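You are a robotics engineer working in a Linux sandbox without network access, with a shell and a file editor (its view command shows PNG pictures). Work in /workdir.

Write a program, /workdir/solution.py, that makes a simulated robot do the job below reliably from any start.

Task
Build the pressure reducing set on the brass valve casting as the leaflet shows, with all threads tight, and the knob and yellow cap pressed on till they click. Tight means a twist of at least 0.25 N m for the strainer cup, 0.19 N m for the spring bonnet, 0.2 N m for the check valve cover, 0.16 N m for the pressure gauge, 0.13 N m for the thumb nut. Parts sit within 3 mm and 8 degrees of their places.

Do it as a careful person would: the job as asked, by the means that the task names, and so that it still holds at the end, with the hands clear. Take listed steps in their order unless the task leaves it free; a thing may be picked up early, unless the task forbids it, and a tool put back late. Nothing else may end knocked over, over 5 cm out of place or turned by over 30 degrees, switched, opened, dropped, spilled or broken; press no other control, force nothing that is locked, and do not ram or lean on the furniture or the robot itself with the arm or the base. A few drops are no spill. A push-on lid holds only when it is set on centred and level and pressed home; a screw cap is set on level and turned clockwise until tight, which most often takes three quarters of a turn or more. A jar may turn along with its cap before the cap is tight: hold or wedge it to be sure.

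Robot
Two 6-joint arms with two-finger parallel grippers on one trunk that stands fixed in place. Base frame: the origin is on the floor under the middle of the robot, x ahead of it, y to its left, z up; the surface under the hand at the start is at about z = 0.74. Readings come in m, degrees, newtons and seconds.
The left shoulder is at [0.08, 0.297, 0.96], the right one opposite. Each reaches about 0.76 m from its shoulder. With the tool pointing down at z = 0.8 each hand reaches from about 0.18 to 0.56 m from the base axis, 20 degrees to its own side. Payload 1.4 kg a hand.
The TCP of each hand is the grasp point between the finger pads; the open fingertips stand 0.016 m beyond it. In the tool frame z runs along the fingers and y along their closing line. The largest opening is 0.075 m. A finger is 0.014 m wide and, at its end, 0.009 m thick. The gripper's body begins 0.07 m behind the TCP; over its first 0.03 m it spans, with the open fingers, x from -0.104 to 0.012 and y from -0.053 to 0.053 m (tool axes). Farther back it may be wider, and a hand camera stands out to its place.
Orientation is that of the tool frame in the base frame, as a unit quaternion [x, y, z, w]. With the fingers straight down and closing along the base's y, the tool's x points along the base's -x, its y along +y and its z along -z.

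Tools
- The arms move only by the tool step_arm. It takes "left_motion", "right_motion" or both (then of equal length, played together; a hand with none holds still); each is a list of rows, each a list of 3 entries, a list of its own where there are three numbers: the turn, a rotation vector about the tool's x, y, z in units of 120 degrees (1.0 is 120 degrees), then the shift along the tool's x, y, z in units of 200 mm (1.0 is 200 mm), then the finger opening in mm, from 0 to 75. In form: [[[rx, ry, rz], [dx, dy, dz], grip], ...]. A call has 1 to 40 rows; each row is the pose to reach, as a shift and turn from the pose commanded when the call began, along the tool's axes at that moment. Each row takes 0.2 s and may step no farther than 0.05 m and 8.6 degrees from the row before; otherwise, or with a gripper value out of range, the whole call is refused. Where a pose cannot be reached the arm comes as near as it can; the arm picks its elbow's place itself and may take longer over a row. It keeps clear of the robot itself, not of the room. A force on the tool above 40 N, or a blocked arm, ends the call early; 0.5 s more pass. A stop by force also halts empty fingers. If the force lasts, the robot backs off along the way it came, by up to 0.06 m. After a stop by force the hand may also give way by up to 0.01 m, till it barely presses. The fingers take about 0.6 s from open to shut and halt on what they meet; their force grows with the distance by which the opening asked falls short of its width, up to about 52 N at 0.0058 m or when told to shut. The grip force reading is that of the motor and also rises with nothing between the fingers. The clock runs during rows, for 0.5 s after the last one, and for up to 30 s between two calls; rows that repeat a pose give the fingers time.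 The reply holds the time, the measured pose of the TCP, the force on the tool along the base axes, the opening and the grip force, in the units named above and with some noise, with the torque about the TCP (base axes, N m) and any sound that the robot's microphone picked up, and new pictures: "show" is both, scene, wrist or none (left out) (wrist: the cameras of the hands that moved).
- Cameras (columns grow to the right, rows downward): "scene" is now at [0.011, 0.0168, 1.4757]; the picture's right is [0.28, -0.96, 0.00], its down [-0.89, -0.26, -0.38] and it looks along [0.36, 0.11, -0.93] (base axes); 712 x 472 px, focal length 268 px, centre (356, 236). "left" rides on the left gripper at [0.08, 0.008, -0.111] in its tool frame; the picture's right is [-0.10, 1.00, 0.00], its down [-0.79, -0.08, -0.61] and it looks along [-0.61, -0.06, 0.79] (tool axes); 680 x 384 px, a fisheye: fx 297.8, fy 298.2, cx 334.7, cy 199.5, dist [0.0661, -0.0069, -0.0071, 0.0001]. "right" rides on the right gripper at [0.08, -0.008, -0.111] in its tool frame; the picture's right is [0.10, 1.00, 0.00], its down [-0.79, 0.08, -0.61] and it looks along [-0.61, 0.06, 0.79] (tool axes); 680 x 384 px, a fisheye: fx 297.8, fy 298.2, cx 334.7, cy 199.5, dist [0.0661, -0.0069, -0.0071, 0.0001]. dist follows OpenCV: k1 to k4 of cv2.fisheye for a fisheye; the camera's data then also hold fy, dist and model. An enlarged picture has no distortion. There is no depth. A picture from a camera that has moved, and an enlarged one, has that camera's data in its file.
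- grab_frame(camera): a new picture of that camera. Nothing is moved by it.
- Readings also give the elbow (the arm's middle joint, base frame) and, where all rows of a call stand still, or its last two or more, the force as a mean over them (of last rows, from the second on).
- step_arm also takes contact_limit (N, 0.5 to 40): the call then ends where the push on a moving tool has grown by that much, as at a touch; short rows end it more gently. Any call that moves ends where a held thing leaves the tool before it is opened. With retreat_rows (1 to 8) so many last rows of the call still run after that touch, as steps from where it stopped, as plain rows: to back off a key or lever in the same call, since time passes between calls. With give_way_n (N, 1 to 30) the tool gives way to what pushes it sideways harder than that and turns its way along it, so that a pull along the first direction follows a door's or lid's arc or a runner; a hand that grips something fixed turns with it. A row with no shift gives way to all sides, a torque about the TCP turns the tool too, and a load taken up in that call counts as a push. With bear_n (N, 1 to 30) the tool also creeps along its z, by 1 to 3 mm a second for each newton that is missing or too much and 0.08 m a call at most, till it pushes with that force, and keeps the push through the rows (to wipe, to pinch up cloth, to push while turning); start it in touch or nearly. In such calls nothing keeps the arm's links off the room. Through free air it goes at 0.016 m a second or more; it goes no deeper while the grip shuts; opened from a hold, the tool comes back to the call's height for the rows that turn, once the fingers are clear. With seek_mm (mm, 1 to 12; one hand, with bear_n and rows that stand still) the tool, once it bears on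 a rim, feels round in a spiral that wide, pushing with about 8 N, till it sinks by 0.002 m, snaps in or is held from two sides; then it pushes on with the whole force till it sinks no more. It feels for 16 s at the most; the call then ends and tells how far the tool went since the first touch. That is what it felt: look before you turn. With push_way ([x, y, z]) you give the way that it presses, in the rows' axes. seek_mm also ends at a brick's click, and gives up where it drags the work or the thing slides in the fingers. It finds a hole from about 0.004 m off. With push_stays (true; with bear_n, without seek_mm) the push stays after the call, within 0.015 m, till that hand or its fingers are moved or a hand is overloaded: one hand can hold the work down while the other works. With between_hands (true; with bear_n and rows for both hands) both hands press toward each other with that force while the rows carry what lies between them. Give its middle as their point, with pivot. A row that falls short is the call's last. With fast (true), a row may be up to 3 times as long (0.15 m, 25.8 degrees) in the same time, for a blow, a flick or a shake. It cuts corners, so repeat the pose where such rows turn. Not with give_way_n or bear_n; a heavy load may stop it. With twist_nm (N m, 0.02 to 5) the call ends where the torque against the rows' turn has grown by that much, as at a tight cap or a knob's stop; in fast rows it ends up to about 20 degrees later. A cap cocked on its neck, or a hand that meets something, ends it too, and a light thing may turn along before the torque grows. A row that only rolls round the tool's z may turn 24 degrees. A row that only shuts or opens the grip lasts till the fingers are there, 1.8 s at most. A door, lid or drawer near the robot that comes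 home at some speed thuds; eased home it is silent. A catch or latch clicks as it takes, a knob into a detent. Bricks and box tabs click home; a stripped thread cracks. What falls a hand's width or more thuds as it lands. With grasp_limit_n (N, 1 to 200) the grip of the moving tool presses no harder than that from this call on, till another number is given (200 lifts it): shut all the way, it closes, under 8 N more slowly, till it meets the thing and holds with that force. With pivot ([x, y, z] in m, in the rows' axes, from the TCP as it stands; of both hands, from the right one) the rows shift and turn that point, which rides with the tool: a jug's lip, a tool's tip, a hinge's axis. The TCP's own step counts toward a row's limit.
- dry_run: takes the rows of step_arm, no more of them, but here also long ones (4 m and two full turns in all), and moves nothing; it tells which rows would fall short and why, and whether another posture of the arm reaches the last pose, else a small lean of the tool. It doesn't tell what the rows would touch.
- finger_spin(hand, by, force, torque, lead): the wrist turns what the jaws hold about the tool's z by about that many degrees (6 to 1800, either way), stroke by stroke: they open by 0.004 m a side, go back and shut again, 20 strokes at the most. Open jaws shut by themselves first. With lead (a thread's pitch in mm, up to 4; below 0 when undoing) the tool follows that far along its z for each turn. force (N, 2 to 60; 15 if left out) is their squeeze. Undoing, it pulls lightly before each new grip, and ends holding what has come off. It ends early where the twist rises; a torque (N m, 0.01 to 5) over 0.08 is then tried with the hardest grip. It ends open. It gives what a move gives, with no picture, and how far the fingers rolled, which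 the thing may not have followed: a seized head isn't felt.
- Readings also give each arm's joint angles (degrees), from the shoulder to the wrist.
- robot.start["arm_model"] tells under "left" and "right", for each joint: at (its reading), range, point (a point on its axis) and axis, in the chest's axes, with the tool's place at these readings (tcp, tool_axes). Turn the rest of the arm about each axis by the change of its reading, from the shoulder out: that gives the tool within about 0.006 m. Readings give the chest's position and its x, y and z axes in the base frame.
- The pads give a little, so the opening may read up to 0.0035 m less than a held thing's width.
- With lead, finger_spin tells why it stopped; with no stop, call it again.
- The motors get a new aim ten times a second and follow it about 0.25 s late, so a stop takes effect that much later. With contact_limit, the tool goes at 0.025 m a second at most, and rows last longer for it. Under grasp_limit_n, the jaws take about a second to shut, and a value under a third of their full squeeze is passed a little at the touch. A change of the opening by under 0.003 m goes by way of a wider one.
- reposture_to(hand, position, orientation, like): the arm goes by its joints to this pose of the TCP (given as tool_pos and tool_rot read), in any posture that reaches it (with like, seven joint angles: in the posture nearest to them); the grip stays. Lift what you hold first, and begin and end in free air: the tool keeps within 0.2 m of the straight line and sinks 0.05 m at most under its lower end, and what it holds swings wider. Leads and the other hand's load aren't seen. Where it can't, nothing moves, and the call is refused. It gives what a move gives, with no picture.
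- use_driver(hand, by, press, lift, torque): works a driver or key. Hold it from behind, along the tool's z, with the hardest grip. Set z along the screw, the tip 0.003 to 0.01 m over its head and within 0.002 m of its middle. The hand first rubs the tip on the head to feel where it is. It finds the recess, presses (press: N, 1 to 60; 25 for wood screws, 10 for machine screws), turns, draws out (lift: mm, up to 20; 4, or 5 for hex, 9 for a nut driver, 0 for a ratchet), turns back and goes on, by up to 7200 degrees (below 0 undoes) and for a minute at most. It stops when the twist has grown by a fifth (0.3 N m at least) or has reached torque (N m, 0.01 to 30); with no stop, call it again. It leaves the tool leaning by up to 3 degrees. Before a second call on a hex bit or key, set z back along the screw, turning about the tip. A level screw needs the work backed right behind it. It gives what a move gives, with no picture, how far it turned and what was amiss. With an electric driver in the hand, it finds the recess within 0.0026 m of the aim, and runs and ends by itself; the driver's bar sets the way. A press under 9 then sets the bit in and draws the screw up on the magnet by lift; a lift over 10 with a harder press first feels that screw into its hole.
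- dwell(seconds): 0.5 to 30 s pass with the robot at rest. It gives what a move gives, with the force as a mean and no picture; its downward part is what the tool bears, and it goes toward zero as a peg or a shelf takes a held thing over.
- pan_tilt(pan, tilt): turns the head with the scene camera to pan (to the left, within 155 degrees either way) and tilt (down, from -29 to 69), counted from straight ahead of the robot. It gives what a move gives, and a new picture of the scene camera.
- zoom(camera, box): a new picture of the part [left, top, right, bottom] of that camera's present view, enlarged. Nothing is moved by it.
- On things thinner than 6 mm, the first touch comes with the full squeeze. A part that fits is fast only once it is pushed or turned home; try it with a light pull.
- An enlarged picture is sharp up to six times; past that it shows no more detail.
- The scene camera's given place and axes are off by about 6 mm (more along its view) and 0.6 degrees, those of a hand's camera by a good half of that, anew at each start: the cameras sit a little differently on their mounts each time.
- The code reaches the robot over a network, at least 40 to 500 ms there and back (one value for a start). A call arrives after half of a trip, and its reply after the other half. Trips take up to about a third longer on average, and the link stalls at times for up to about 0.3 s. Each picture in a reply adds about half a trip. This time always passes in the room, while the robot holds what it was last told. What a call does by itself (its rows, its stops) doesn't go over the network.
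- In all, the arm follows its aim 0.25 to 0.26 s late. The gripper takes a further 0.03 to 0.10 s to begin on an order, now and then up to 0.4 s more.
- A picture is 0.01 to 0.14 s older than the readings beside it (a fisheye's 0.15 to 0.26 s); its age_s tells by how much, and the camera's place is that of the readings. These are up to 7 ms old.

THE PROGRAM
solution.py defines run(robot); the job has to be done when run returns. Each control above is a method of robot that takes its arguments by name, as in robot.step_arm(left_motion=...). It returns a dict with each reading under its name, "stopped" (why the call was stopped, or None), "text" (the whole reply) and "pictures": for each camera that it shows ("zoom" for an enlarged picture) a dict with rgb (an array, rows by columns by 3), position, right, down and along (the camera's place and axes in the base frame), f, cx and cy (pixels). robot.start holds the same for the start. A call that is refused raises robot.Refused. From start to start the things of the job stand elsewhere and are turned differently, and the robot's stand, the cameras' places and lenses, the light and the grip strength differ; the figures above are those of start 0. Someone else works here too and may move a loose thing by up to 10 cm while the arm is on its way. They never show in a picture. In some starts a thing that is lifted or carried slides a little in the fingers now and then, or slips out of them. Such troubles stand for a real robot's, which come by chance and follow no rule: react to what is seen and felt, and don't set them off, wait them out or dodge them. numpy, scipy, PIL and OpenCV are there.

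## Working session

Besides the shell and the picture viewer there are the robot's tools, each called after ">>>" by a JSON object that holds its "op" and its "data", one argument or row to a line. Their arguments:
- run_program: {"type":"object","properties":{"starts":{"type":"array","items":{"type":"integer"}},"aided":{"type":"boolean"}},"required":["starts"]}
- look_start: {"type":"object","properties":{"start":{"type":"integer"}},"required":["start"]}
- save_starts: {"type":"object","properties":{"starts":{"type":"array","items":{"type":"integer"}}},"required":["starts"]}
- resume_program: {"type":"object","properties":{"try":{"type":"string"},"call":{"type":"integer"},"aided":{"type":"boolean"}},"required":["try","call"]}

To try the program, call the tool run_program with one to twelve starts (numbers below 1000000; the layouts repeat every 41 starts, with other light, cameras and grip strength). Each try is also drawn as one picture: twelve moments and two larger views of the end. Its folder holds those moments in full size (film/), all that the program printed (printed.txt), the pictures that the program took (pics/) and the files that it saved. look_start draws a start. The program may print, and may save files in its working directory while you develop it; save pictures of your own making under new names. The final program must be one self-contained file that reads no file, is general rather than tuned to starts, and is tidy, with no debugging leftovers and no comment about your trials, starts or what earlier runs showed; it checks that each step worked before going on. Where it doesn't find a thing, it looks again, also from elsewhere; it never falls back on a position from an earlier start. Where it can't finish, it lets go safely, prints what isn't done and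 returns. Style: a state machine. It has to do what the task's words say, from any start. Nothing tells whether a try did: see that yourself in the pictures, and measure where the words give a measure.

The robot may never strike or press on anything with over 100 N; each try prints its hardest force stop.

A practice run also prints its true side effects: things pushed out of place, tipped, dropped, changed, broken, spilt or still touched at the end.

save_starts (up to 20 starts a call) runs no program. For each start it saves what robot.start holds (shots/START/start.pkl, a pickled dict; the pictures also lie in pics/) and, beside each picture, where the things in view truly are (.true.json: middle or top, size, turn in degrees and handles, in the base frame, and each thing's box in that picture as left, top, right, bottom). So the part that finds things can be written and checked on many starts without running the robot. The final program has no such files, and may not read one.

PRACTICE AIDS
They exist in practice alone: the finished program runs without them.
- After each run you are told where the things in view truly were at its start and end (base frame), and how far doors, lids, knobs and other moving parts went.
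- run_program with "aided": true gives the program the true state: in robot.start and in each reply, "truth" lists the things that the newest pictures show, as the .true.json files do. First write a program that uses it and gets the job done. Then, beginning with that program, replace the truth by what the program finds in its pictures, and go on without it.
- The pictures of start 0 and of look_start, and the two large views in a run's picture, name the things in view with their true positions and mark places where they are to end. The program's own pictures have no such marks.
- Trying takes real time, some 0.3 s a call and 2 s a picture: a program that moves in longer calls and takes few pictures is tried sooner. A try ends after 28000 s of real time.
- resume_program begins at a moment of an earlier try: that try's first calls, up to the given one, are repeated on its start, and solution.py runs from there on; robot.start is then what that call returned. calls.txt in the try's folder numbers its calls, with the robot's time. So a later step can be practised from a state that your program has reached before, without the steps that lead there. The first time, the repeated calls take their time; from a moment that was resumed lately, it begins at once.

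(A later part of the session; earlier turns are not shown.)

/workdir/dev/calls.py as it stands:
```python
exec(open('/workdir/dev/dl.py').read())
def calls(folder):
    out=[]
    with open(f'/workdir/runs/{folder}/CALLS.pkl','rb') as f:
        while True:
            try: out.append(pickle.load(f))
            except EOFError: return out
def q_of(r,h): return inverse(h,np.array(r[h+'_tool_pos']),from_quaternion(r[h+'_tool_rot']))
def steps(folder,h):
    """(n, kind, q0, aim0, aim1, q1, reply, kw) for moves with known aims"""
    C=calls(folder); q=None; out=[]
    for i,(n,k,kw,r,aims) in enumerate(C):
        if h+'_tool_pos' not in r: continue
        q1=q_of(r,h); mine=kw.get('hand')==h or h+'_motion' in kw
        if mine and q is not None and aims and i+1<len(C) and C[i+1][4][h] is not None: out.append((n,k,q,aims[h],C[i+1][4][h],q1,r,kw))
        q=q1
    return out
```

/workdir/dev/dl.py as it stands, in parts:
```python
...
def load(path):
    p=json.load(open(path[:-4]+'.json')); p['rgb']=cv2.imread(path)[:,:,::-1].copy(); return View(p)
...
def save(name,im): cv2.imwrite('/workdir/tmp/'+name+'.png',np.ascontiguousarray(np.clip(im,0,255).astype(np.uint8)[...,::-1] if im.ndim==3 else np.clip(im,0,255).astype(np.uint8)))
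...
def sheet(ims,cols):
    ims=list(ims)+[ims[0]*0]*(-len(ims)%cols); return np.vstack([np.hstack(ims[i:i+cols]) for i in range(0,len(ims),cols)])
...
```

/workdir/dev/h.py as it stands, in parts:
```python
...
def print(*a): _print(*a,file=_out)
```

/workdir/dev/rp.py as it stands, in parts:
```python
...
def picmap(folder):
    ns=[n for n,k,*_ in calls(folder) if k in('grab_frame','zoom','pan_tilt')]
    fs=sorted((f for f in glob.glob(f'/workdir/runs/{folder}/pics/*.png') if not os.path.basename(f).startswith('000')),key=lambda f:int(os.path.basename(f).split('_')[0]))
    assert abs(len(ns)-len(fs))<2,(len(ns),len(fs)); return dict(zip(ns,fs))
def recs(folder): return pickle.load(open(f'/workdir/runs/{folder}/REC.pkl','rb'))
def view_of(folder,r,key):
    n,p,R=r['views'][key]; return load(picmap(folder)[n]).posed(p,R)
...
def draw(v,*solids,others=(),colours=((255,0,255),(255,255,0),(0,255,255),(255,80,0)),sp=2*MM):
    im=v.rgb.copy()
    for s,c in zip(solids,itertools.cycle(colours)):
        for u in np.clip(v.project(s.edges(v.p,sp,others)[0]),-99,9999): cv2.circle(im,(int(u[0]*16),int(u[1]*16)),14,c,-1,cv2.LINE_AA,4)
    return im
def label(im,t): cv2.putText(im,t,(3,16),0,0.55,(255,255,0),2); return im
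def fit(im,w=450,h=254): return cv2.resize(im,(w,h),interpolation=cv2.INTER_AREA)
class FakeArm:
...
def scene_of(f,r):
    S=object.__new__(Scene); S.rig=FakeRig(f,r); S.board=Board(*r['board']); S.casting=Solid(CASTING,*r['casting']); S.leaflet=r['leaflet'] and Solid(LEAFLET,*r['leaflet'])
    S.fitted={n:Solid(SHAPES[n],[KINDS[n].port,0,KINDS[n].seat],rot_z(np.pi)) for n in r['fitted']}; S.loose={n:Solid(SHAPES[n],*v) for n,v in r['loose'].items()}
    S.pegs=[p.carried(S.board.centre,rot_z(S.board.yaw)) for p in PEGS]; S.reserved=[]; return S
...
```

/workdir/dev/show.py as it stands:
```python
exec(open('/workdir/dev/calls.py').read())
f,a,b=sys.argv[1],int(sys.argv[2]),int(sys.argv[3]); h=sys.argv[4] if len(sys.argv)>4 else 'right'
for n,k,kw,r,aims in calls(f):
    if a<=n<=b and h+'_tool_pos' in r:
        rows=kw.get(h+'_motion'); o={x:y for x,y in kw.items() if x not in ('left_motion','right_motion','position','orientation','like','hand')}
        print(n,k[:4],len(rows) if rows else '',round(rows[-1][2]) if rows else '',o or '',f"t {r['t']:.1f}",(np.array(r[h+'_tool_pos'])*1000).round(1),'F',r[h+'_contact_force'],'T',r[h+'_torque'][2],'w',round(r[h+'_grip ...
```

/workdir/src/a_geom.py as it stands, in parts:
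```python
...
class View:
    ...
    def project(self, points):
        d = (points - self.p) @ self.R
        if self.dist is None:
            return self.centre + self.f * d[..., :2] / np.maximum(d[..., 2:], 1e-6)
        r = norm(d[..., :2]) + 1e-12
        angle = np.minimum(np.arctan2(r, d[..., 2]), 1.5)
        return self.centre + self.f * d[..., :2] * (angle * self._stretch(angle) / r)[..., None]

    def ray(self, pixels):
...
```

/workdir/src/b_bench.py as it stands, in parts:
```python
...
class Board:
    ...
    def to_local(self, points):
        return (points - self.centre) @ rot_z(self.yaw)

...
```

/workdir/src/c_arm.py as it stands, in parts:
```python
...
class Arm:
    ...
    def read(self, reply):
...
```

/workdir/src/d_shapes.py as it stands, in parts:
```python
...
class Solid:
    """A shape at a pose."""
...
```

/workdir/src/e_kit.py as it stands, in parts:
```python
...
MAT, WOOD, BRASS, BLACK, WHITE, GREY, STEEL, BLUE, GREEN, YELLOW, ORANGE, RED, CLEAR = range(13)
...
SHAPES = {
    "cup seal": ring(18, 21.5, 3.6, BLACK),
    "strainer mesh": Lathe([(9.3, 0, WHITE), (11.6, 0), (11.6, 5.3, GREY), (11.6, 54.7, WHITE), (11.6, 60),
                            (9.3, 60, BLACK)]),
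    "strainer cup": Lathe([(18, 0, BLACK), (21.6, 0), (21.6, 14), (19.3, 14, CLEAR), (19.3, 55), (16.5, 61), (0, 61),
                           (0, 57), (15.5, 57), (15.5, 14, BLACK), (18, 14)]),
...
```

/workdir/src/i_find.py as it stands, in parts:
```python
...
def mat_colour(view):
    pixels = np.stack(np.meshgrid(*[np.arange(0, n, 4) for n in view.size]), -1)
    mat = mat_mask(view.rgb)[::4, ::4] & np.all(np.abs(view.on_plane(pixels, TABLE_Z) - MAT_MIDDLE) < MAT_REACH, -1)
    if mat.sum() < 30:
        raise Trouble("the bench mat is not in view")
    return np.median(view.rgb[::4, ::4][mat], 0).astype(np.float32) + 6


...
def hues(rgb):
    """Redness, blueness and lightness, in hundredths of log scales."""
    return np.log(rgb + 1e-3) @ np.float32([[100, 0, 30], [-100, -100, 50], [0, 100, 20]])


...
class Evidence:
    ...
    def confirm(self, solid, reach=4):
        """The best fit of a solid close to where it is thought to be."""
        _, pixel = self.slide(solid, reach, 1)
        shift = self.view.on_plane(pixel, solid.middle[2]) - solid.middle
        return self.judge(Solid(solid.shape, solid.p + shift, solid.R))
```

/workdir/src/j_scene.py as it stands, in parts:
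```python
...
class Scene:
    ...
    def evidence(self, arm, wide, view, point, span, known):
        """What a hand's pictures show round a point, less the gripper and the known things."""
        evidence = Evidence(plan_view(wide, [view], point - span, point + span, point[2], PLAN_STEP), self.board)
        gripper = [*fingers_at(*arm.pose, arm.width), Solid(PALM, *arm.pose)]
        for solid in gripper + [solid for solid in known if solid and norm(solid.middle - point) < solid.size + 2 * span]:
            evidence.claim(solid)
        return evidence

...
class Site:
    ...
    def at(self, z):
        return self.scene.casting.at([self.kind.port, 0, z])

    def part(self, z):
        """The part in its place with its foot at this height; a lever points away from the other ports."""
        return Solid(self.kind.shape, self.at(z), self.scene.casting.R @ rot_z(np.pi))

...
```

```bash
cd /workdir; grep -A32 "== setting knob" runs/026_start8/OUT.txt | cut -c1-150; grep -A26 "== reducer cart" runs/026_start13/OUT.txt | cut -c1-150; grep -A16 "== reducer cart" runs/026_start15/OUT.txt | cut -c1-150
```

```text
== setting knob t 856
  look l setting knob mat 1 c0.66 s0.90 [0.77] moved [0.61 0.57 0.  ] tilt 180 180 n 679
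  pick l setting knob F25 c 6.7 lean 132 at [ 0.52 -0.09] w 34/32.8 ok True t 874
  put [0.33 0.02 0.76] q 1
  look r setting knob mat 1 c0.98 s0.95 [0.79] moved [-3.43 -0.4   0.01] tilt 90 90 n 703
  pick r setting knob F25 c 1.1 lean -90 at [0.34 0.02] w 34/32.5 ok True t 901
  put [ 0.35 -0.19  0.76] q 1
  look r setting knob mat 1 c0.98 s1.02 [0.81] moved [-0.63  0.11 -0.  ] tilt 89 90 n 725
  pick r setting knob F25 c 0.7 lean -90 at [ 0.35 -0.19] w 34/32.7 ok True t 922
  put [ 0.35 -0.19  0.76] q 1
  look r setting knob mat 1 c1.04 s1.05 [0.83] moved [-0.44  0.05  0.  ] tilt 89 90 n 745
  pick r setting knob F25 c 0.7 lean -90 at [ 0.35 -0.19] w 34/32.8 ok True t 942
  put [ 0.35 -0.19  0.76] q 1
  look r setting knob mat 1 c0.98 s1.01 [0.84] moved [0.16 0.04 0.01] tilt 90 90 n 765
  pick r setting knob F25 c 0.7 lean -90 at [ 0.35 -0.19] w 34/32.8 ok True t 962
  put [ 0.35 -0.19  0.76] q 1
  look r setting knob mat 1 c0.98 s1.08 [0.84] moved [-0.31 -0.39  0.01] tilt 89 90 n 785
  pick r setting knob F25 c 0.7 lean -90 at [ 0.35 -0.19] w 34/32.6 ok True t 982
  put [ 0.35 -0.19  0.76] q 1
  look r setting knob mat 1 c1.07 s1.02 [0.82] moved [-0.4  -0.11 -0.  ] tilt 89 90 n 806
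  pick r setting knob F25 c 0.6 lean -90 at [ 0.35 -0.19] w 34/32.9 ok True t 1004
  put [ 0.35 -0.19  0.76] q 1
  look r setting knob mat 1 c1.09 s1.12 [0.83] moved [-0.25 -0.06 -0.01] tilt 89 90 n 828
  pick r setting knob F25 c 0.7 lean -90 at [ 0.35 -0.19] w 34/33.0 ok True t 1024
  put [ 0.35 -0.19  0.76] q 1
  look r setting knob mat 1 c1.02 s1.02 [0.82] moved [-0.02 -0.42 -0.  ] tilt 90 90 n 847
  pick r setting knob F25 c 0.7 lean -90 at [ 0.35 -0.19] w 34/32.7 ok True t 1044
  put [ 0.35 -0.19  0.76] q 1
  look r setting knob mat 1 c0.98 s0.98 [0.83] moved [ 0.11  0.96 -0.  ] tilt 89 90 n 867
  pick r setting knob F25 c 0.6 lean -90 at [ 0.35 -0.19] w 34/32.7 ok True t 1066
  put [ 0.35 -0.19  0.76] q 1
  look r setting knob mat 1 c1.01 s1.03 [0.82] moved [0.17 0.27 0.02] tilt 89 90 n 889
  pick r setting knob F25 c 0.6 lean -90 at [ 0.35 -0.19] w 34/32.7 ok True t 1085
== reducer cartridge t 483
  look l reducer cartridge mat 1 c0.68 s0.68 [0.74] moved [ 0.9   0.3  -0.05] tilt 90 90 n 362
  pick l reducer cartridge F25 c 0.8 lean 90 at [0.28 0.13] w 22/20.7 ok True t 500
  put [ 0.32 -0.11  0.75] q 1
  look r reducer cartridge mat 1 c0.77 s0.71 [0.72] moved [ 1.28  1.01 -0.05] tilt 90 90 n 392
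  pick r reducer cartridge F25 c 0.6 lean 90 at [ 0.3  -0.12] w 22/20.6 ok True t 532
  put [ 0.31 -0.16  0.75] q 1
  look r reducer cartridge mat 1 c0.69 s0.68 [0.73] moved [ 0.16  0.21 -0.05] tilt 90 90 n 417
  pick r reducer cartridge F25 c 0.5 lean 90 at [ 0.3  -0.17] w 22/20.5 ok True t 555
  put [ 0.31 -0.16  0.75] q 1
  look r reducer cartridge mat 1 c0.72 s0.67 [0.73] moved [ 0.01  0.41 -0.05] tilt 90 90 n 440
  pick r reducer cartridge F25 c 0.5 lean 90 at [ 0.3  -0.17] w 22/20.5 ok True t 579
  put [ 0.31 -0.16  0.75] q 1
  look r reducer cartridge mat 1 c0.65 s0.67 [0.72] moved [-0.34  0.54 -0.04] tilt 90 90 n 464
  pick r reducer cartridge F25 c 0.5 lean 90 at [ 0.3  -0.17] w 22/20.4 ok True t 604
  put [ 0.31 -0.16  0.75] q 1
  look r reducer cartridge mat 1 c0.73 s0.73 [0.73] moved [-0.18  0.03 -0.05] tilt 90 90 n 489
  pick r reducer cartridge F25 c 0.5 lean 90 at [ 0.3  -0.16] w 22/20.7 ok True t 627
  put [ 0.31 -0.16  0.75] q 1
  look r reducer cartridge mat 1 c0.72 s0.72 [0.74] moved [ 0.09  0.21 -0.05] tilt 90 90 n 513
  pick r reducer cartridge F25 c 0.5 lean 90 at [ 0.3  -0.16] w 22/20.5 ok True t 652
  put [ 0.31 -0.16  0.75] q 1
  look r reducer cartridge mat 1 c0.73 s0.75 [0.73] moved [ 0.5   0.82 -0.05] tilt 90 90 n 538
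  pick r reducer cartridge F25 c 0.5 lean 90 at [ 0.3  -0.16] w 22/20.7 ok True t 676
  put [ 0.31 -0.16  0.75] q 1
  look r reducer cartridge mat 1 c0.71 s0.71 [0.74] moved [-0.58  0.8  -0.04] tilt 90 90 n 561
  pick r reducer cartridge F25 c 0.5 lean 90 at [ 0.3  -0.17] w 22/20.4 ok True t 701
== reducer cartridge t 466
  look l reducer cartridge mat 1 c0.37 s0.67 [0.75] moved [ 0.32 -1.23  0.21] tilt 90 90 n 322
  pick l reducer cartridge F25 c 1.6 lean 90 at [0.41 0.39] w 22/20.6 ok True t 483
  put [0.35 0.07 0.75] q 1
  look l reducer cartridge mat 1 c0.86 s0.78 [0.91] moved [ 0.01  3.12 -0.07] tilt 90 90 n 344
  pick l reducer cartridge F25 c 7.0 lean 42 at [0.34 0.08] w 22/20.6 ok True t 512
  put [0.34 0.08 0.74] q 0
  look r reducer cartridge mat 1 c0.56 s0.98 [0.89] moved [-5.25 -2.46 -0.06] tilt 0 0 n 367
!! fetch the fingers did not get down to the reducer cartridge t 536 n 371 {'name': 'reducer cartridge', 'centre': [0.33, 0.081, 0.757], 'size': [0.02
Setback in fetch: the fingers did not get down to the reducer cartridge
SURVEY t 556 missing [] casting [ 469.88 -290.45] 71 sh 0.52 tilted {'spring bonnet': 17} mem 340
  look r reducer cartridge mat 1 c1.07 s1.07 [0.94] moved [-0.88 -0.7  -0.05] tilt 0 0 n 396
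  pick r reducer cartridge F200 c 0.9 lean 0 at [0.33 0.07] w 12/10.5 ok True t 573
    yaw -0 span -50 120 d 411
    held [0.82] d [-0.37  0.33 -0.02] axis [ 2.48 -0.28]
    port mat 1 [0.49] moved [ 0.81 -0.4 ] -0.1
    enter True L[-0.9 -0.1 55.2] S[ 1.   0.4 41.8]  start 41 n 416
```

```bash
cd /workdir; python3 dev/show.py 026_start0 655 680 left | cut -c1-200; cat > tmp/a.py <<'EOF'
exec(open('/workdir/dev/rp.py').read())
f='026_start0'; pm=picmap(f); C=calls(f)
for n,k,kw,rep,aims in C:
    if 630<n<690:
        for o in rep.get('truth') or []:
            if o['name']=='spring bonnet': print(n,k,o)
save('m',sheet([label(fit(load(pm[n]).rgb),str(n)) for n in pm if 630<n<686],3))
EOF
rm -f tmp/m.png; python3 tmp/a.py | cut -c1-220 | uniq -f2
```

```text
655 dwel   {'seconds': 0.5} t 955.7 [294.5  69.7 832.1] F [2.0, -2.7, -1.4] T 0.06 w 65.5 0.0 roll -15.6  
657 dwel   {'seconds': 0.5} t 957.8 [294.5  69.8 832.1] F [2.5, -2.9, -0.8] T 0.06 w 65.5 0.0 roll -15.6  
659 repo    t 960.6 [292.1  75.4 808.5] F [-0.3, -1.6, 4.0] T 0.12 w 65.5 0.1 roll -15.7  
660 step 3 65  t 962.0 [287.7  78.2 773.1] F [-1.7, -0.4, 4.4] T 0.06 w 65.5 0.0 roll -15.6  
661 repo    t 963.1 [292.2  74.6 771.3] F [1.5, 2.5, 4.3] T -0.04 w 65.5 0.1 roll -15.5  
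662 repo    t 964.1 [293.1  72.8 772.4] F [1.7, 0.2, 0.6] T 0.0 w 65.5 0.0 roll -15.5  
663 repo    t 965.2 [291.4  72.7 771.8] F [1.4, 0.3, -3.3] T 0.02 w 65.5 0.0 roll -15.5  
664 repo    t 966.3 [292.1  73.6 773.2] F [0.2, -1.5, -3.7] T 0.09 w 65.5 0.1 roll -15.6  
665 repo    t 967.3 [290.7  75.2 769.1] F [-0.5, -0.3, 4.4] T -0.04 w 65.5 0.0 roll -15.6  
666 step 1 0 {'grasp_limit_n': 25} t 969.6 [291.5  75.6 768.2] F [-1.1, 0.0, -1.0] T -0.01 w 35.3 23.0 roll -15.6  
667 step 3 0  t 971.1 [289.9  76.8 798.3] F [-1.1, -0.6, -5.4] T 0.02 w 35.3 22.2 roll -15.6  
669 step 9 0 {'fast': True} t 974.3 [296.5  54.2 818.4] F [-1.7, 3.4, -0.4] T 0.07 w 35.3 22.8 roll -39.2  
670 dwel   {'seconds': 0.5} t 975.6 [296.5  54.1 818.4] F [-1.4, 3.0, 0.2] T 0.03 w 35.3 22.5 roll -39.2  
672 step 1 0  t 977.6 [297.5  50.  800.2] F [-1.4, 3.2, 1.0] T 0.01 w 35.3 22.9 roll -38.8  
673 step 3 0 {'contact_limit': 5} t 979.2 [296.8  50.4 798.1] F [-4.0, 6.9, 0.8] T -0.01 w 35.3 22.7 roll -38.5 stopped in row 3 (left hand): the force on the tool changed by as much as was asked; the
674 step 2 49  t 980.6 [297.2  49.2 799.1] F [-1.3, 3.7, 1.1] T 0.0 w 49.1 0.1 roll -38.4  
675 repo    t 981.8 [297.5  49.2 799.2] F [-0.2, -0.4, 0.1] T 0.01 w 49.1 0.0 roll -38.5  
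676 step 7 49  t 984.0 [299.   49.8 860.5] F [1.8, -3.6, -1.5] T 0.01 w 49.1 0.1 roll -38.6  
677 step 8 49 {'fast': True} t 986.6 [302.6 367.1 971.3] F [4.1, 0.2, 1.6] T -0.05 w 49.1 0.1 roll -13.4  
679 step   {'fast': True} t 989.3 [302.4 367.3 971.3] F [4.3, 0.1, 1.9] T -0.01 w 49.1 0.1 roll -13.4  
680 dwel   {'seconds': 0.5} t 990.6 [302.4 367.2 971.2] F [3.4, -0.7, 0.9] T -0.01 w 49.1 0.0 roll -13.4  
631 dwell {'name': 'spring bonnet', 'centre': [0.345, 0.036, 0.762], 'size': [0.05, 0.05, 0.073], 'yaw': -17.0, 'tilt': 99, 'foot_top_z': [0.731, 0.792]}
641 step_arm {'name': 'spring bonnet', 'centre': [0.346, 0.035, 0.762], 'size': [0.05, 0.05, 0.073], 'yaw': -19.0, 'tilt': 99, 'foot_top_z': [0.731, 0.792]}
642 step_arm {'name': 'spring bonnet', 'centre': [0.344, 0.037, 0.789], 'size': [0.05, 0.05, 0.073], 'yaw': -19.0, 'tilt': 99, 'foot_top_z': [0.759, 0.82]}
644 step_arm {'name': 'spring bonnet', 'centre': [0.299, 0.065, 0.808], 'size': [0.05, 0.05, 0.073], 'yaw': -150.0, 'tilt': 90, 'foot_top_z': [0.783, 0.834]}
645 step_arm {'name': 'spring bonnet', 'centre': [0.298, 0.065, 0.788], 'size': [0.05, 0.05, 0.073], 'yaw': -151.0, 'tilt': 90, 'foot_top_z': [0.762, 0.814]}
646 dwell {'name': 'spring bonnet', 'centre': [0.298, 0.065, 0.788], 'size': [0.05, 0.05, 0.073], 'yaw': -151.0, 'tilt': 90, 'foot_top_z': [0.762, 0.813]}
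648 step_arm {'name': 'spring bonnet', 'centre': [0.296, 0.066, 0.768], 'size': [0.05, 0.05, 0.073], 'yaw': -151.0, 'tilt': 90, 'foot_top_z': [0.743, 0.793]}
649 step_arm {'name': 'spring bonnet', 'centre': [0.296, 0.066, 0.765], 'size': [0.05, 0.05, 0.073], 'yaw': -151.0, 'tilt': 90, 'foot_top_z': [0.739, 0.791]}
650 step_arm {'name': 'spring bonnet', 'centre': [0.294, 0.07, 0.762], 'size': [0.05, 0.05, 0.073], 'yaw': -151.0, 'tilt': 99, 'foot_top_z': [0.731, 0.793]}
666 step_arm {'name': 'spring bonnet', 'centre': [0.294, 0.07, 0.762], 'size': [0.05, 0.05, 0.073], 'yaw': -151.0, 'tilt': 99, 'foot_top_z': [0.731, 0.792]}
667 step_arm {'name': 'spring bonnet', 'centre': [0.292, 0.072, 0.791], 'size': [0.05, 0.05, 0.073], 'yaw': -151.0, 'tilt': 98, 'foot_top_z': [0.761, 0.821]}
669 step_arm {'name': 'spring bonnet', 'centre': [0.297, 0.065, 0.804], 'size': [0.05, 0.05, 0.073], 'yaw': 165.0, 'tilt': 32, 'foot_top_z': [0.76, 0.849]}
672 step_arm {'name': 'spring bonnet', 'centre': [0.299, 0.061, 0.786], 'size': [0.05, 0.05, 0.073], 'yaw': 165.0, 'tilt': 32, 'foot_top_z': [0.742, 0.831]}
673 step_arm {'name': 'spring bonnet', 'centre': [0.298, 0.061, 0.784], 'size': [0.05, 0.05, 0.073], 'yaw': 165.0, 'tilt': 31, 'foot_top_z': [0.74, 0.829]}
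674 step_arm {'name': 'spring bonnet', 'centre': [0.292, 0.032, 0.777], 'size': [0.05, 0.05, 0.073], 'yaw': 164.0, 'tilt': 0, 'foot_top_z': [0.74, 0.813]}
```

View /workdir/tmp/m.png

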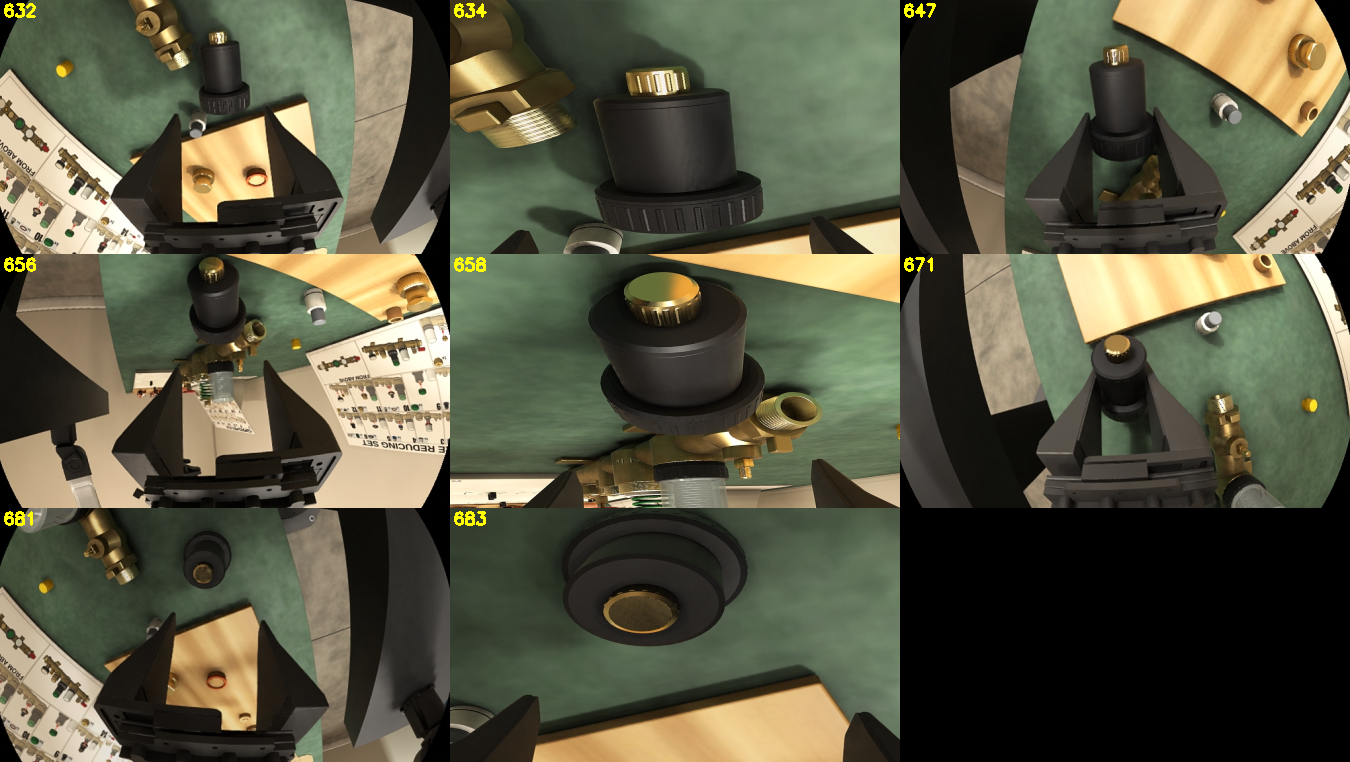

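```bash
cd /workdir; cat > tmp/a.py <<'EOF'
exec(open('/workdir/dev/rp.py').read())
ims=[]
for s,n0 in ((2,517),(3,971),(11,785),(1,183)):
    f=f'026_start{s}'; r=[r for r in recs(f) if r['n']<=n0 and r['tag']=='look'][-1]; S=scene_of(f,r); k=r['kind']; part=Solid(SHAPES[k],*r['was'])
    print(s,k,part.p,part.axis,r['alltruth'][k],S.board.to_local(part.middle))
    S.loose[k]=part; arm=FakeArm(r['hand'],*r['arms'][r['hand']]); w,z=view_of(f,r,'wide'),view_of(f,r,'zoom')
    ev=S.evidence(arm,w,z,part.middle,0.14,[S.leaflet]); v=ev.view; v.rgb=np.clip(v.rgb*60*(0.4+0.6*(ev.layers[...,MAT:MAT+1]>0)),0,255).astype(np.uint8)
    ims+=[fit(draw(w,part)),fit(draw(z,part)),fit(draw(v,part),450,254)]
save('m',sheet(ims,3))
EOF
rm -f tmp/m.png; python3 tmp/a.py | cut -c1-320; for s in 2 3 11 1; do grep -B1 "is not where it was seen t" runs/026_start$s/OUT.txt | head -1; done
```

```text
2 spring plate [0.19 0.18 0.74] [0. 0. 1.] {'name': 'spring plate', 'centre': [0.194, 0.18, 0.749], 'size': [0.027, 0.027, 0.019], 'yaw': -71.0, 'tilt': 0, 'foot_top_z': [0.74, 0.759]} [-0.16  0.1  -0.  ]
3 check valve [0.2  0.3  0.75] [-0.98 -0.03 -0.22] {'name': 'check valve', 'centre': [0.181, 0.297, 0.75], 'size': [0.02, 0.02, 0.036], 'yaw': 90.0, 'tilt': 90, 'foot_top_z': [0.74, 0.76]} [-0.17  0.07 -0.  ]
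11 check valve cover [0.19 0.26 0.74] [0. 0. 1.] {'name': 'check valve cover', 'centre': [0.192, 0.27, 0.753], 'size': [0.032, 0.032, 0.027], 'yaw': 85.0, 'tilt': 0, 'foot_top_z': [0.74, 0.767]} [-0.16  0.14 -0.  ]
1 strainer cup [0.55 0.1  0.75] [0. 0. 1.] {'name': 'strainer cup', 'centre': [0.541, 0.098, 0.785], 'size': [0.043, 0.043, 0.061], 'yaw': 9.0, 'tilt': 0, 'foot_top_z': [0.754, 0.815]} [ 0.09 -0.08  0.03]
  look r spring plate mat 1 c0.00 s0.00 s0.00 [] moved None tilt None 0 n 517
  look l check valve mat 1 c0.00 s0.00 s0.04 s0.01 [] moved None tilt None 90 n 971
  look l check valve cover mat 1 c0.00 s0.00 s0.00 s0.12 [] moved None tilt None 0 n 785
  look l strainer cup mat 1 c0.00 s0.00 s0.00 [] moved None tilt None 0 n 183
```

View /workdir/tmp/m.png

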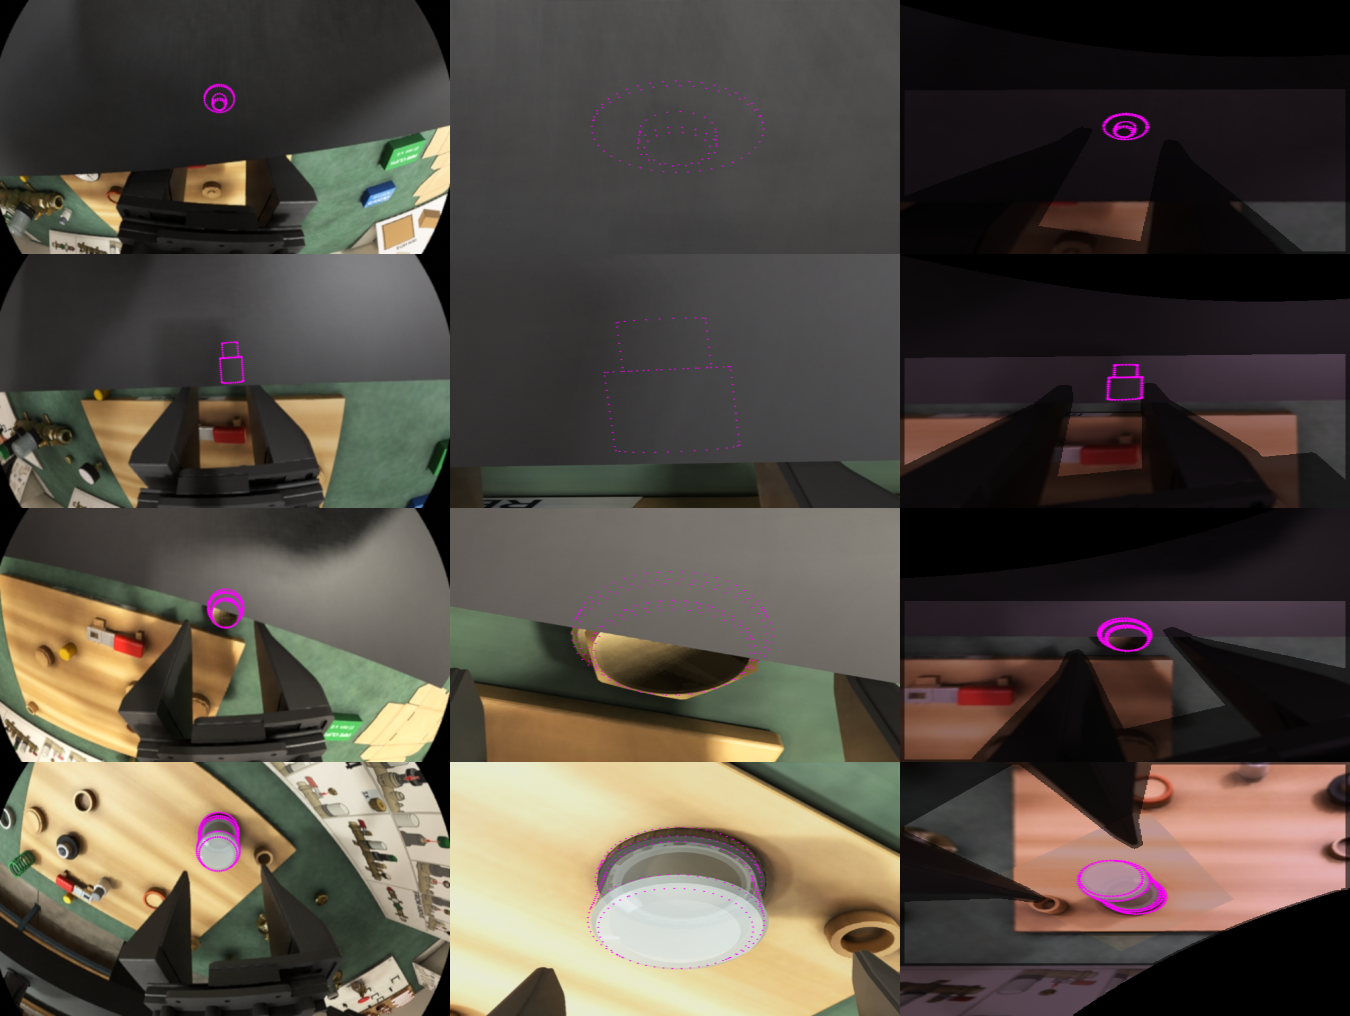

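```bash
cd /workdir; cat > tmp/a.py <<'EOF'
exec(open('/workdir/dev/rp.py').read())
rows=[]
for s,n0,pix in ((2,517,[(20,176),(200,170),(420,132)]),(3,971,[(30,137),(220,133),(420,127)]),(11,785,[(10,52),(225,105),(430,165)])):
    f=f'026_start{s}'; r=[r for r in recs(f) if r['n']<=n0 and r['tag']=='look'][-1]; w=view_of(f,r,'wide')
    for u in pix:
        d=w.ray(np.array(u)*680/450); print(s,w.p*1000,d,'x at z=.86,.87,.88,.89,.9',[round(1000*(w.p[0]+d[0]*(z-w.p[2])/d[2])) for z in (.84,.86,.87,.88,.89,.9)])
s,n0=1,183
f=f'026_start{s}'; r=[r for r in recs(f) if r['n']<=n0 and r['tag']=='look'][-1]; S=scene_of(f,r); k=r['kind']; part=Solid(SHAPES[k],*r['was'])
S.loose[k]=part; arm=FakeArm(r['hand'],*r['arms'][r['hand']]); w,z=view_of(f,r,'wide'),view_of(f,r,'zoom')
ev=S.evidence(arm,w,z,part.middle,0.14,[S.leaflet]); se=ev.confirm(part,6); print(se.colour,se.outline,se.shown)
u=ev.view.project(part.at([0,0,0.061])).astype(int); print(hues(ev.view.rgb[u[1],u[0]]),mat_colour(w),w.rgb[tuple(w.project(part.at([0,0,0.061])).astype(int)[::-1])],z.rgb[tuple(z.project(part.at([0,0,0.061])).astype(int)[::-1])],z.rgb[50,50],w.rgb[100,200])
v=ev.view; a=np.clip(v.rgb*40,0,255).astype(np.uint8); b=np.repeat(((ev.layers[...,CLEAR:CLEAR+1].astype(int)+60)*2).astype(np.uint8),3,2); c=np.repeat(((ev.layers[...,13:].max(-1,keepdims=True).astype(int)+60)*2).astype(np.uint8),3,2)
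save('m',np.hstack([a,b,c]))
EOF
rm -f tmp/m.png; python3 tmp/a.py | cut -c1-320
```

```text
2 [107.73 199.91 907.94] [ 0.34 -0.88 -0.32] x at z=.86,.87,.88,.89,.9 [180, 159, 148, 137, 127, 116]
2 [107.73 199.91 907.94] [ 0.72 -0.22 -0.66] x at z=.86,.87,.88,.89,.9 [183, 161, 150, 139, 128, 116]
2 [107.73 199.91 907.94] [ 0.47  0.76 -0.45] x at z=.86,.87,.88,.89,.9 [179, 158, 148, 137, 127, 116]
3 [135.76 339.51 921.43] [ 0.14 -0.94 -0.32] x at z=.86,.87,.88,.89,.9 [171, 162, 158, 154, 149, 145]
3 [135.76 339.51 921.43] [ 0.35 -0.28 -0.89] x at z=.86,.87,.88,.89,.9 [168, 160, 156, 152, 148, 144]
3 [135.76 339.51 921.43] [ 0.27  0.63 -0.73] x at z=.86,.87,.88,.89,.9 [166, 159, 155, 151, 148, 144]
11 [144.88 248.47 927.07] [ 0.17 -0.82 -0.54] x at z=.86,.87,.88,.89,.9 [172, 165, 162, 159, 156, 153]
11 [144.88 248.47 927.07] [ 0.29  0.09 -0.95] x at z=.86,.87,.88,.89,.9 [171, 165, 162, 159, 156, 153]
11 [144.88 248.47 927.07] [ 0.08  0.9  -0.43] x at z=.86,.87,.88,.89,.9 [162, 158, 156, 154, 152, 150]
-1.2437368049618547 0.4459770114942529 1.0000001
[22.56  7.94 94.77] [66. 80. 65.] [180 189 181] [219 225 219] [232 234 198] [234 209 154]
```

View /workdir/tmp/m.png

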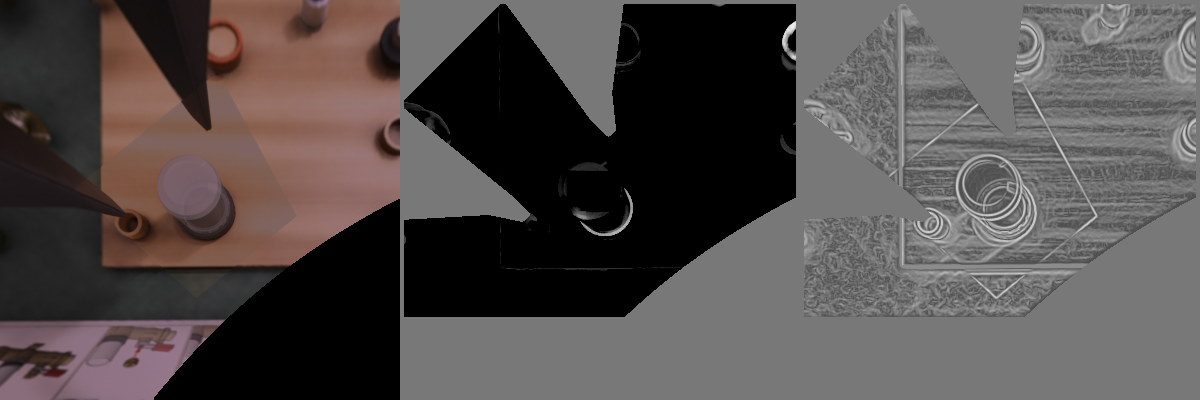

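```bash
cd /workdir; for a in "2 strainer.cup" "2 thumb.nut" "15 pressure"; do set -- $a; grep -A14 "== $2" runs/026_start$1/OUT.txt | grep -E "yaw|held|port|enter|fasten" | head -6 | cut -c1-170; done; python3 dev/show.py 026_start2 226 237 | cut -c1-170;  python3 dev/show.py 026_start2 1198 1204 | cut -c1-170; python3 dev/show.py 026_start15 1178 1183 | cut -c1-170; grep -h fasten runs/026_*/OUT.txt | grep '\[ [0-9-]* [0-9]' | cut -c11-190
```

```text
    yaw 10 span -125 125 d 285
    held [0.69] d [-0.04 -0.22 -0.  ] axis [0.49 0.14]
    port mat 1 [0.47] moved [-0.12 -0.06] -0.0
    enter True L[ 0.4 -0.1 98.6] S[-1.  -0.3 66.9] L[-0.3 -0.2 57.6] S[-0.6 -0.2 50.4]  start 50 n 234
    fasten False 124 [ 1.   1.1 50.1] F -0
!! fit the right arm cannot reach there t 291 n 236 {'name': 'strainer cup', 'centre': [0.342, -0.262, 0.82], 'size': [0.043, 0.043, 0.061], 'yaw': 56.0, 'tilt': 0, 'foot
    yaw 65 span -100 80 d 299
    held [0.67] d [-0.59  0.29  0.  ] axis [-0.12  0.06]
    port mat 1 [0.47] moved [0.59 0.59] 0.1
    enter True L[ 0.   0.5 67.3] S[ 0.3  0.9 62.4]  start 62 n 1201
    fasten False 99 [ 4.4  1.2 59.7] F 6
!! find the casting was not found t 1679 n 1227 {'name': 'thumb nut', 'centre': [0.344, -0.207, 0.809], 'size': [0.018, 0.018, 0.014], 'yaw': -153.0, 'tilt': 0, 'foot_top
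    yaw 105 span -175 30 d 469
    held [0.93] d [-0.26  0.03  0.  ] axis [0.15 0.11]
    port mat 1 [0.61] moved [ 0.31 -0.1 ] -0.0
    enter True L[-0.2  0.9 55.2] S[-0.1  0.1 43.8]  start 44 n 1182
    fasten False [-0.1  0.1 43.8] F 2
!! fit the right arm cannot reach there t 1662 n 1182 {'name': 'pressure gauge', 'centre': [0.511, -0.166, 0.804], 'size': [0.04, 0.04, 0.042], 'yaw': -78.0, 'tilt': 0, '
226 repo    t 274.5 [ 341.2 -260.9  895.2] F [-0.3, -1.6, 1.3] T 0.03 w 37.8 50.6 roll -0.9  
227 repo    t 275.4 [ 342.7 -260.5  892.1] F [0.5, 0.0, 0.7] T 0.02 w 37.8 50.5 roll -0.8  
228 step 4 0  t 277.0 [ 342.3 -260.1  882.4] F [-0.2, 0.0, 2.0] T 0.02 w 37.8 51.4 roll -0.9  
229 step 4 0  t 278.5 [ 341.6 -259.8  871.3] F [0.2, 0.2, 1.7] T 0.03 w 37.8 51.3 roll -0.9  
230 step 4 0  t 280.1 [ 341.4 -260.7  860.2] F [0.1, -0.9, 1.6] T 0.01 w 37.8 51.0 roll -1.0  
231 repo    t 281.0 [ 341.6 -260.6  855.2] F [0.2, -0.1, 1.5] T -0.05 w 37.8 50.8 roll -1.1  
232 repo    t 281.9 [ 342.2 -261.   853.5] F [-0.3, 0.4, 0.5] T -0.01 w 37.8 50.7 roll -1.0  
233 repo    t 282.8 [ 342.1 -261.   850.9] F [-0.5, 0.5, 0.1] T -0.02 w 37.8 50.6 roll -1.1  
234 step 3 0  t 284.1 [ 341.6 -260.9  843.6] F [1.3, 0.1, 3.9] T 0.01 w 37.8 51.0 roll -1.1  
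235 step 17 0 {'twist_nm': 0.24, 'bear_n': 4} t 289.2 [ 344.3 -261.1  843.7] F [0.7, -1.6, 7.0] T 0.1 w 37.8 50.4 roll 114.8  
236 step 1 47  t 290.9 [ 344.1 -261.4  844.1] F [-0.4, -0.6, -0.5] T 0.0 w 46.6 0.1 roll 114.6  
237 repo    t 292.0 [ 344.1 -261.4  844.1] F [0.2, -0.2, -0.2] T -0.01 w 46.6 0.0 roll 114.6  
1198 repo    t 1649.1 [ 340.1 -207.2  834.6] F [-0.6, -0.9, 1.7] T 0.07 w 18.9 50.8 roll -40.4  
1199 repo    t 1650.1 [ 342.2 -205.7  829.6] F [0.7, -1.2, 1.5] T 0.06 w 18.9 50.9 roll -40.3  
1200 repo    t 1651.0 [ 341.5 -207.1  827.4] F [1.4, 1.3, 1.0] T -0.04 w 18.9 51.3 roll -40.4  
1201 step 3 0  t 1652.3 [ 341.5 -206.   822.4] F [1.1, 1.1, 2.8] T 0.05 w 18.9 50.8 roll -40.4  
1202 step 14 0 {'twist_nm': 0.24, 'bear_n': 4} t 1656.1 [ 343.2 -204.9  821.1] F [4.2, 0.7, 7.9] T 0.27 w 18.9 51.1 roll 47.6  
1203 step 1 27  t 1657.5 [ 345.2 -202.6  821.2] F [3.3, 3.6, 6.4] T 0.31 w 26.6 0.1 roll 47.3  
1204 repo    t 1658.5 [ 344.7 -202.2  821.7] F [0.2, 0.4, 0.4] T 0.13 w 26.6 0.0 roll 46.9  
1178 repo    t 1657.5 [ 513.7 -171.1  838.9] F [1.6, -0.6, -0.1] T 0.04 w 39.2 59.0 roll -86.2  
1179 repo    t 1658.5 [ 513.3 -169.8  838.7] F [2.2, 0.4, -0.2] T 0.03 w 39.2 58.9 roll -86.1  
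1180 repo    t 1659.4 [ 513.3 -169.5  835.9] F [2.3, -0.3, 0.1] T 0.01 w 39.2 58.8 roll -86.1  
1181 step 3 0  t 1660.8 [ 513.  -169.7  830. ] F [-2.2, -1.1, 0.4] T 0.01 w 39.2 59.1 roll -85.8  
1182 step 3 0  t 1662.2 [ 513.3 -170.3  824.3] F [-1.0, -0.1, 2.1] T -0.02 w 39.2 58.9 roll -85.9  
1183 repo    t 1663.2 [ 513.2 -169.2  824.9] F [-1.6, -0.6, -1.6] T -0.01 w 39.2 58.7 roll -85.8  
 True 124 244 245 244 172 61! [ 11 28 44 39 55 59 ]True [ 4.8 -1.7 45. ] F 2
 True 155 240 241 240 200! [ 20 37 40 39 37 37 42 41 42 49 ]True [ 1.   2.1 51.7] F 2
 True [  1.    0.1 113.7] F 8
 True 45 60 59 60 60 60 60 60 60 60 60 60 60 60 60 60 41 60 31! [ 13 13 17 21 28 24 32 39 41 46 45 ]True [-0.2  1.6 49.6] F 1
 True 120 240 240 240 191 43! [ 21 26 29 33 30 33 44 45 48 53 ]True [ 1.7 -5.5 46.3] F 1
 True 170 240 240 240 186! [ 20 29 38 37 38 42 61 ]True [ 4.4 -2.8 52.2] F 2
 True [  0.8  -0.1 115.2] F 0
 True 90 105 105 105 105 104 105 105 105 54 51 48! [ 13 26 27 25 26 32 36 45 46 ]True [ 0.5 -1.5 50.7] F 0
 True 75 90 90 90 90 90 90 90 90 90 26 64 78 15! [ 5 20 26 25 27 27 33 30 26 29 32 34 49 ]True [ 1.3 -0.3 38.1] F 1
 True 84 135 134 135 135 135 135 134 135 135 135 135 134 135 135 135 64! [ 10 14 19 17 20 24 24 26 34 33 31 29 35 36 39 38 ]True [ 1.  -0.2 53.2] F 3
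 True 124 245 245 245 171 52! [ 29 33 42 40 49 52 ]True [ 1.6 -1.7 46.2] F 3
 True 174 245 245 245 160! [ 0 14 33 30 35 36 38 40 38 39 42 45 44 ]True [ 1.5 -0.6 52.8] F 1
 True [  0.1   0.  115.9] F 10
 True 125 239 239 240 186 50! [ 18 29 33 36 33 36 42 49 48 50 54 ]True [ 1.1 -3.  44.4] F 2
 True 120 240 240 240 236! [ 11 35 39 38 40 42 69 ]True [ 1.7 -2.3 54.2] F 0
 True [  0.1   0.  114. ] F 9
 True 95 115 115 115 115 115 115 115 84 31 70! [ 20 36 35 38 38 45 48 ]True [ 0.2 -0.5 52.1] F 1
 True 185 210 209 209 96 79 1! [ 5 7 5 9 7 6 9 9 9 10 6 4 12 13 6 7 8 7 3 6 8 4 ]False 60! [ 13 40 54 ]True [-1.1  0.4 38.7] F 2
 True 74 130 130 130 130 130 130 129 130 130 130 129 130 130 130 130 89 39 1! [ 13 24 24 29 34 35 36 36 37 41 ]True [-0.  -0.7 55.6] F -0
 True 125 245 244 245 170 51! [ -4 33 38 43 37 42 49 50 57 ]True [ 1.4 -4.5 45.8] F 2
 True 120 240 240 240 234! [ 24 32 41 42 43 58 ]True [ 1.3 -2.7 53. ] F 0
 True [  0.7  -0.5 115.1] F 8
 True 90 110 109 110 110 110 110 110 110 79 31 7! [ 17 26 31 34 35 38 44 49 ]True [ 0.4  0.4 51.9] F 2
 True 124 244 244 245 172 44! [ 5 24 14 23 19 31 27 33 41 42 45 49 51 ]True [ 1.5  1.7 46.1] F 2
 True 104 240 239 240 239 6! [ 9 24 35 30 32 35 37 38 41 53 ]True [ 1.3 -3.9 53.3] F 0
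 True [  1.2   0.4 113.6] F 9
 True 89 110 110 110 110 110 110 110 110 78 30 1! [ 8 19 28 25 13 8 16 26 32 40 44 48 ]True [ 0.4 -1.2 50.7] F 3
 True 119 244 244 244 179 57! [ 14 36 43 50 53 ]True [ 0.6 -1.3 45.3] F 2
 True 124 244 244 244 214! [ 1 27 39 40 40 39 36 42 63 ]True [ 0.8  0.6 53.3] F 2
 True [  0.   -0.3 114.1] F 9
 True 95 115 115 115 115 115 115 115 83 32 66! [ 11 29 42 45 48 ]True [ 1.7 -0.9 51.5] F 3
 True 95 125 125 124 125 125 125 124 111 52! [ 13 25 23 26 28 30 33 39 48 56 ]True [ 1.7 -0.8 52.8] F 2
 True [  0.1   0.5 115.8] F 10
 True 79 99 100 100 100 100 100 100 100 100 79 27! [ 4 23 28 32 35 40 38 33 32 31 23 22 17 13 8 7 13 18 26 27 47 44 ]True [ 1.1  1.  47. ] F 2
 True 99 165 165 165 165 150 79 44! [ 7 9 8 7 10 11 10 5 10 7 11 8 11 8 12 13 14 14 17 18 20 21 ]False 2! [ 15 22 30 26 29 28 34 32 35 39 40 36 39 67 ]True [-0.1 -1.8 39. ] F 1
 True 125 244 245 245 170 54! [ 18 26 31 37 40 42 45 48 55 ]True [ 2.7  0.7 45.5] F 2
 True 164 245 245 245 170! [ -2 18 33 35 40 39 40 37 47 64 ]True [ 0.7 -0.3 53.4] F 1
 True [  0.4   1.  114.1] F 10
 True 119 239 239 239 193 46 10! [ 16 24 29 36 41 39 44 51 55 ]True [ 2.6 -3.  45. ] F 2
 True 164 239 239 240 185! [ 3 17 27 32 34 36 36 35 34 41 37 38 42 37 45 46 ]True [ 1.2 -0.9 51.5] F 1
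 True 59 80 80 80 79 80 80 80 80 80 79 79 46 34 64! [ 5 20 23 29 32 28 36 37 39 43 48 ]True [ 0.6 -0.1 51. ] F 1
 True 169 245 244 245 79 78! [ 11 19 24 26 25 25 26 31 28 30 28 32 29 37 47 ]True [ 1.9 -3.8 38.9] F 1
 True 110 165 165 165 165 165 165 165 165 165 165 165 165 21 61! [ 8 14 14 15 15 17 20 22 19 24 25 24 28 32 32 32 36 35 36 40 ]True [ 3.2  0.3 54.1] F 2
```

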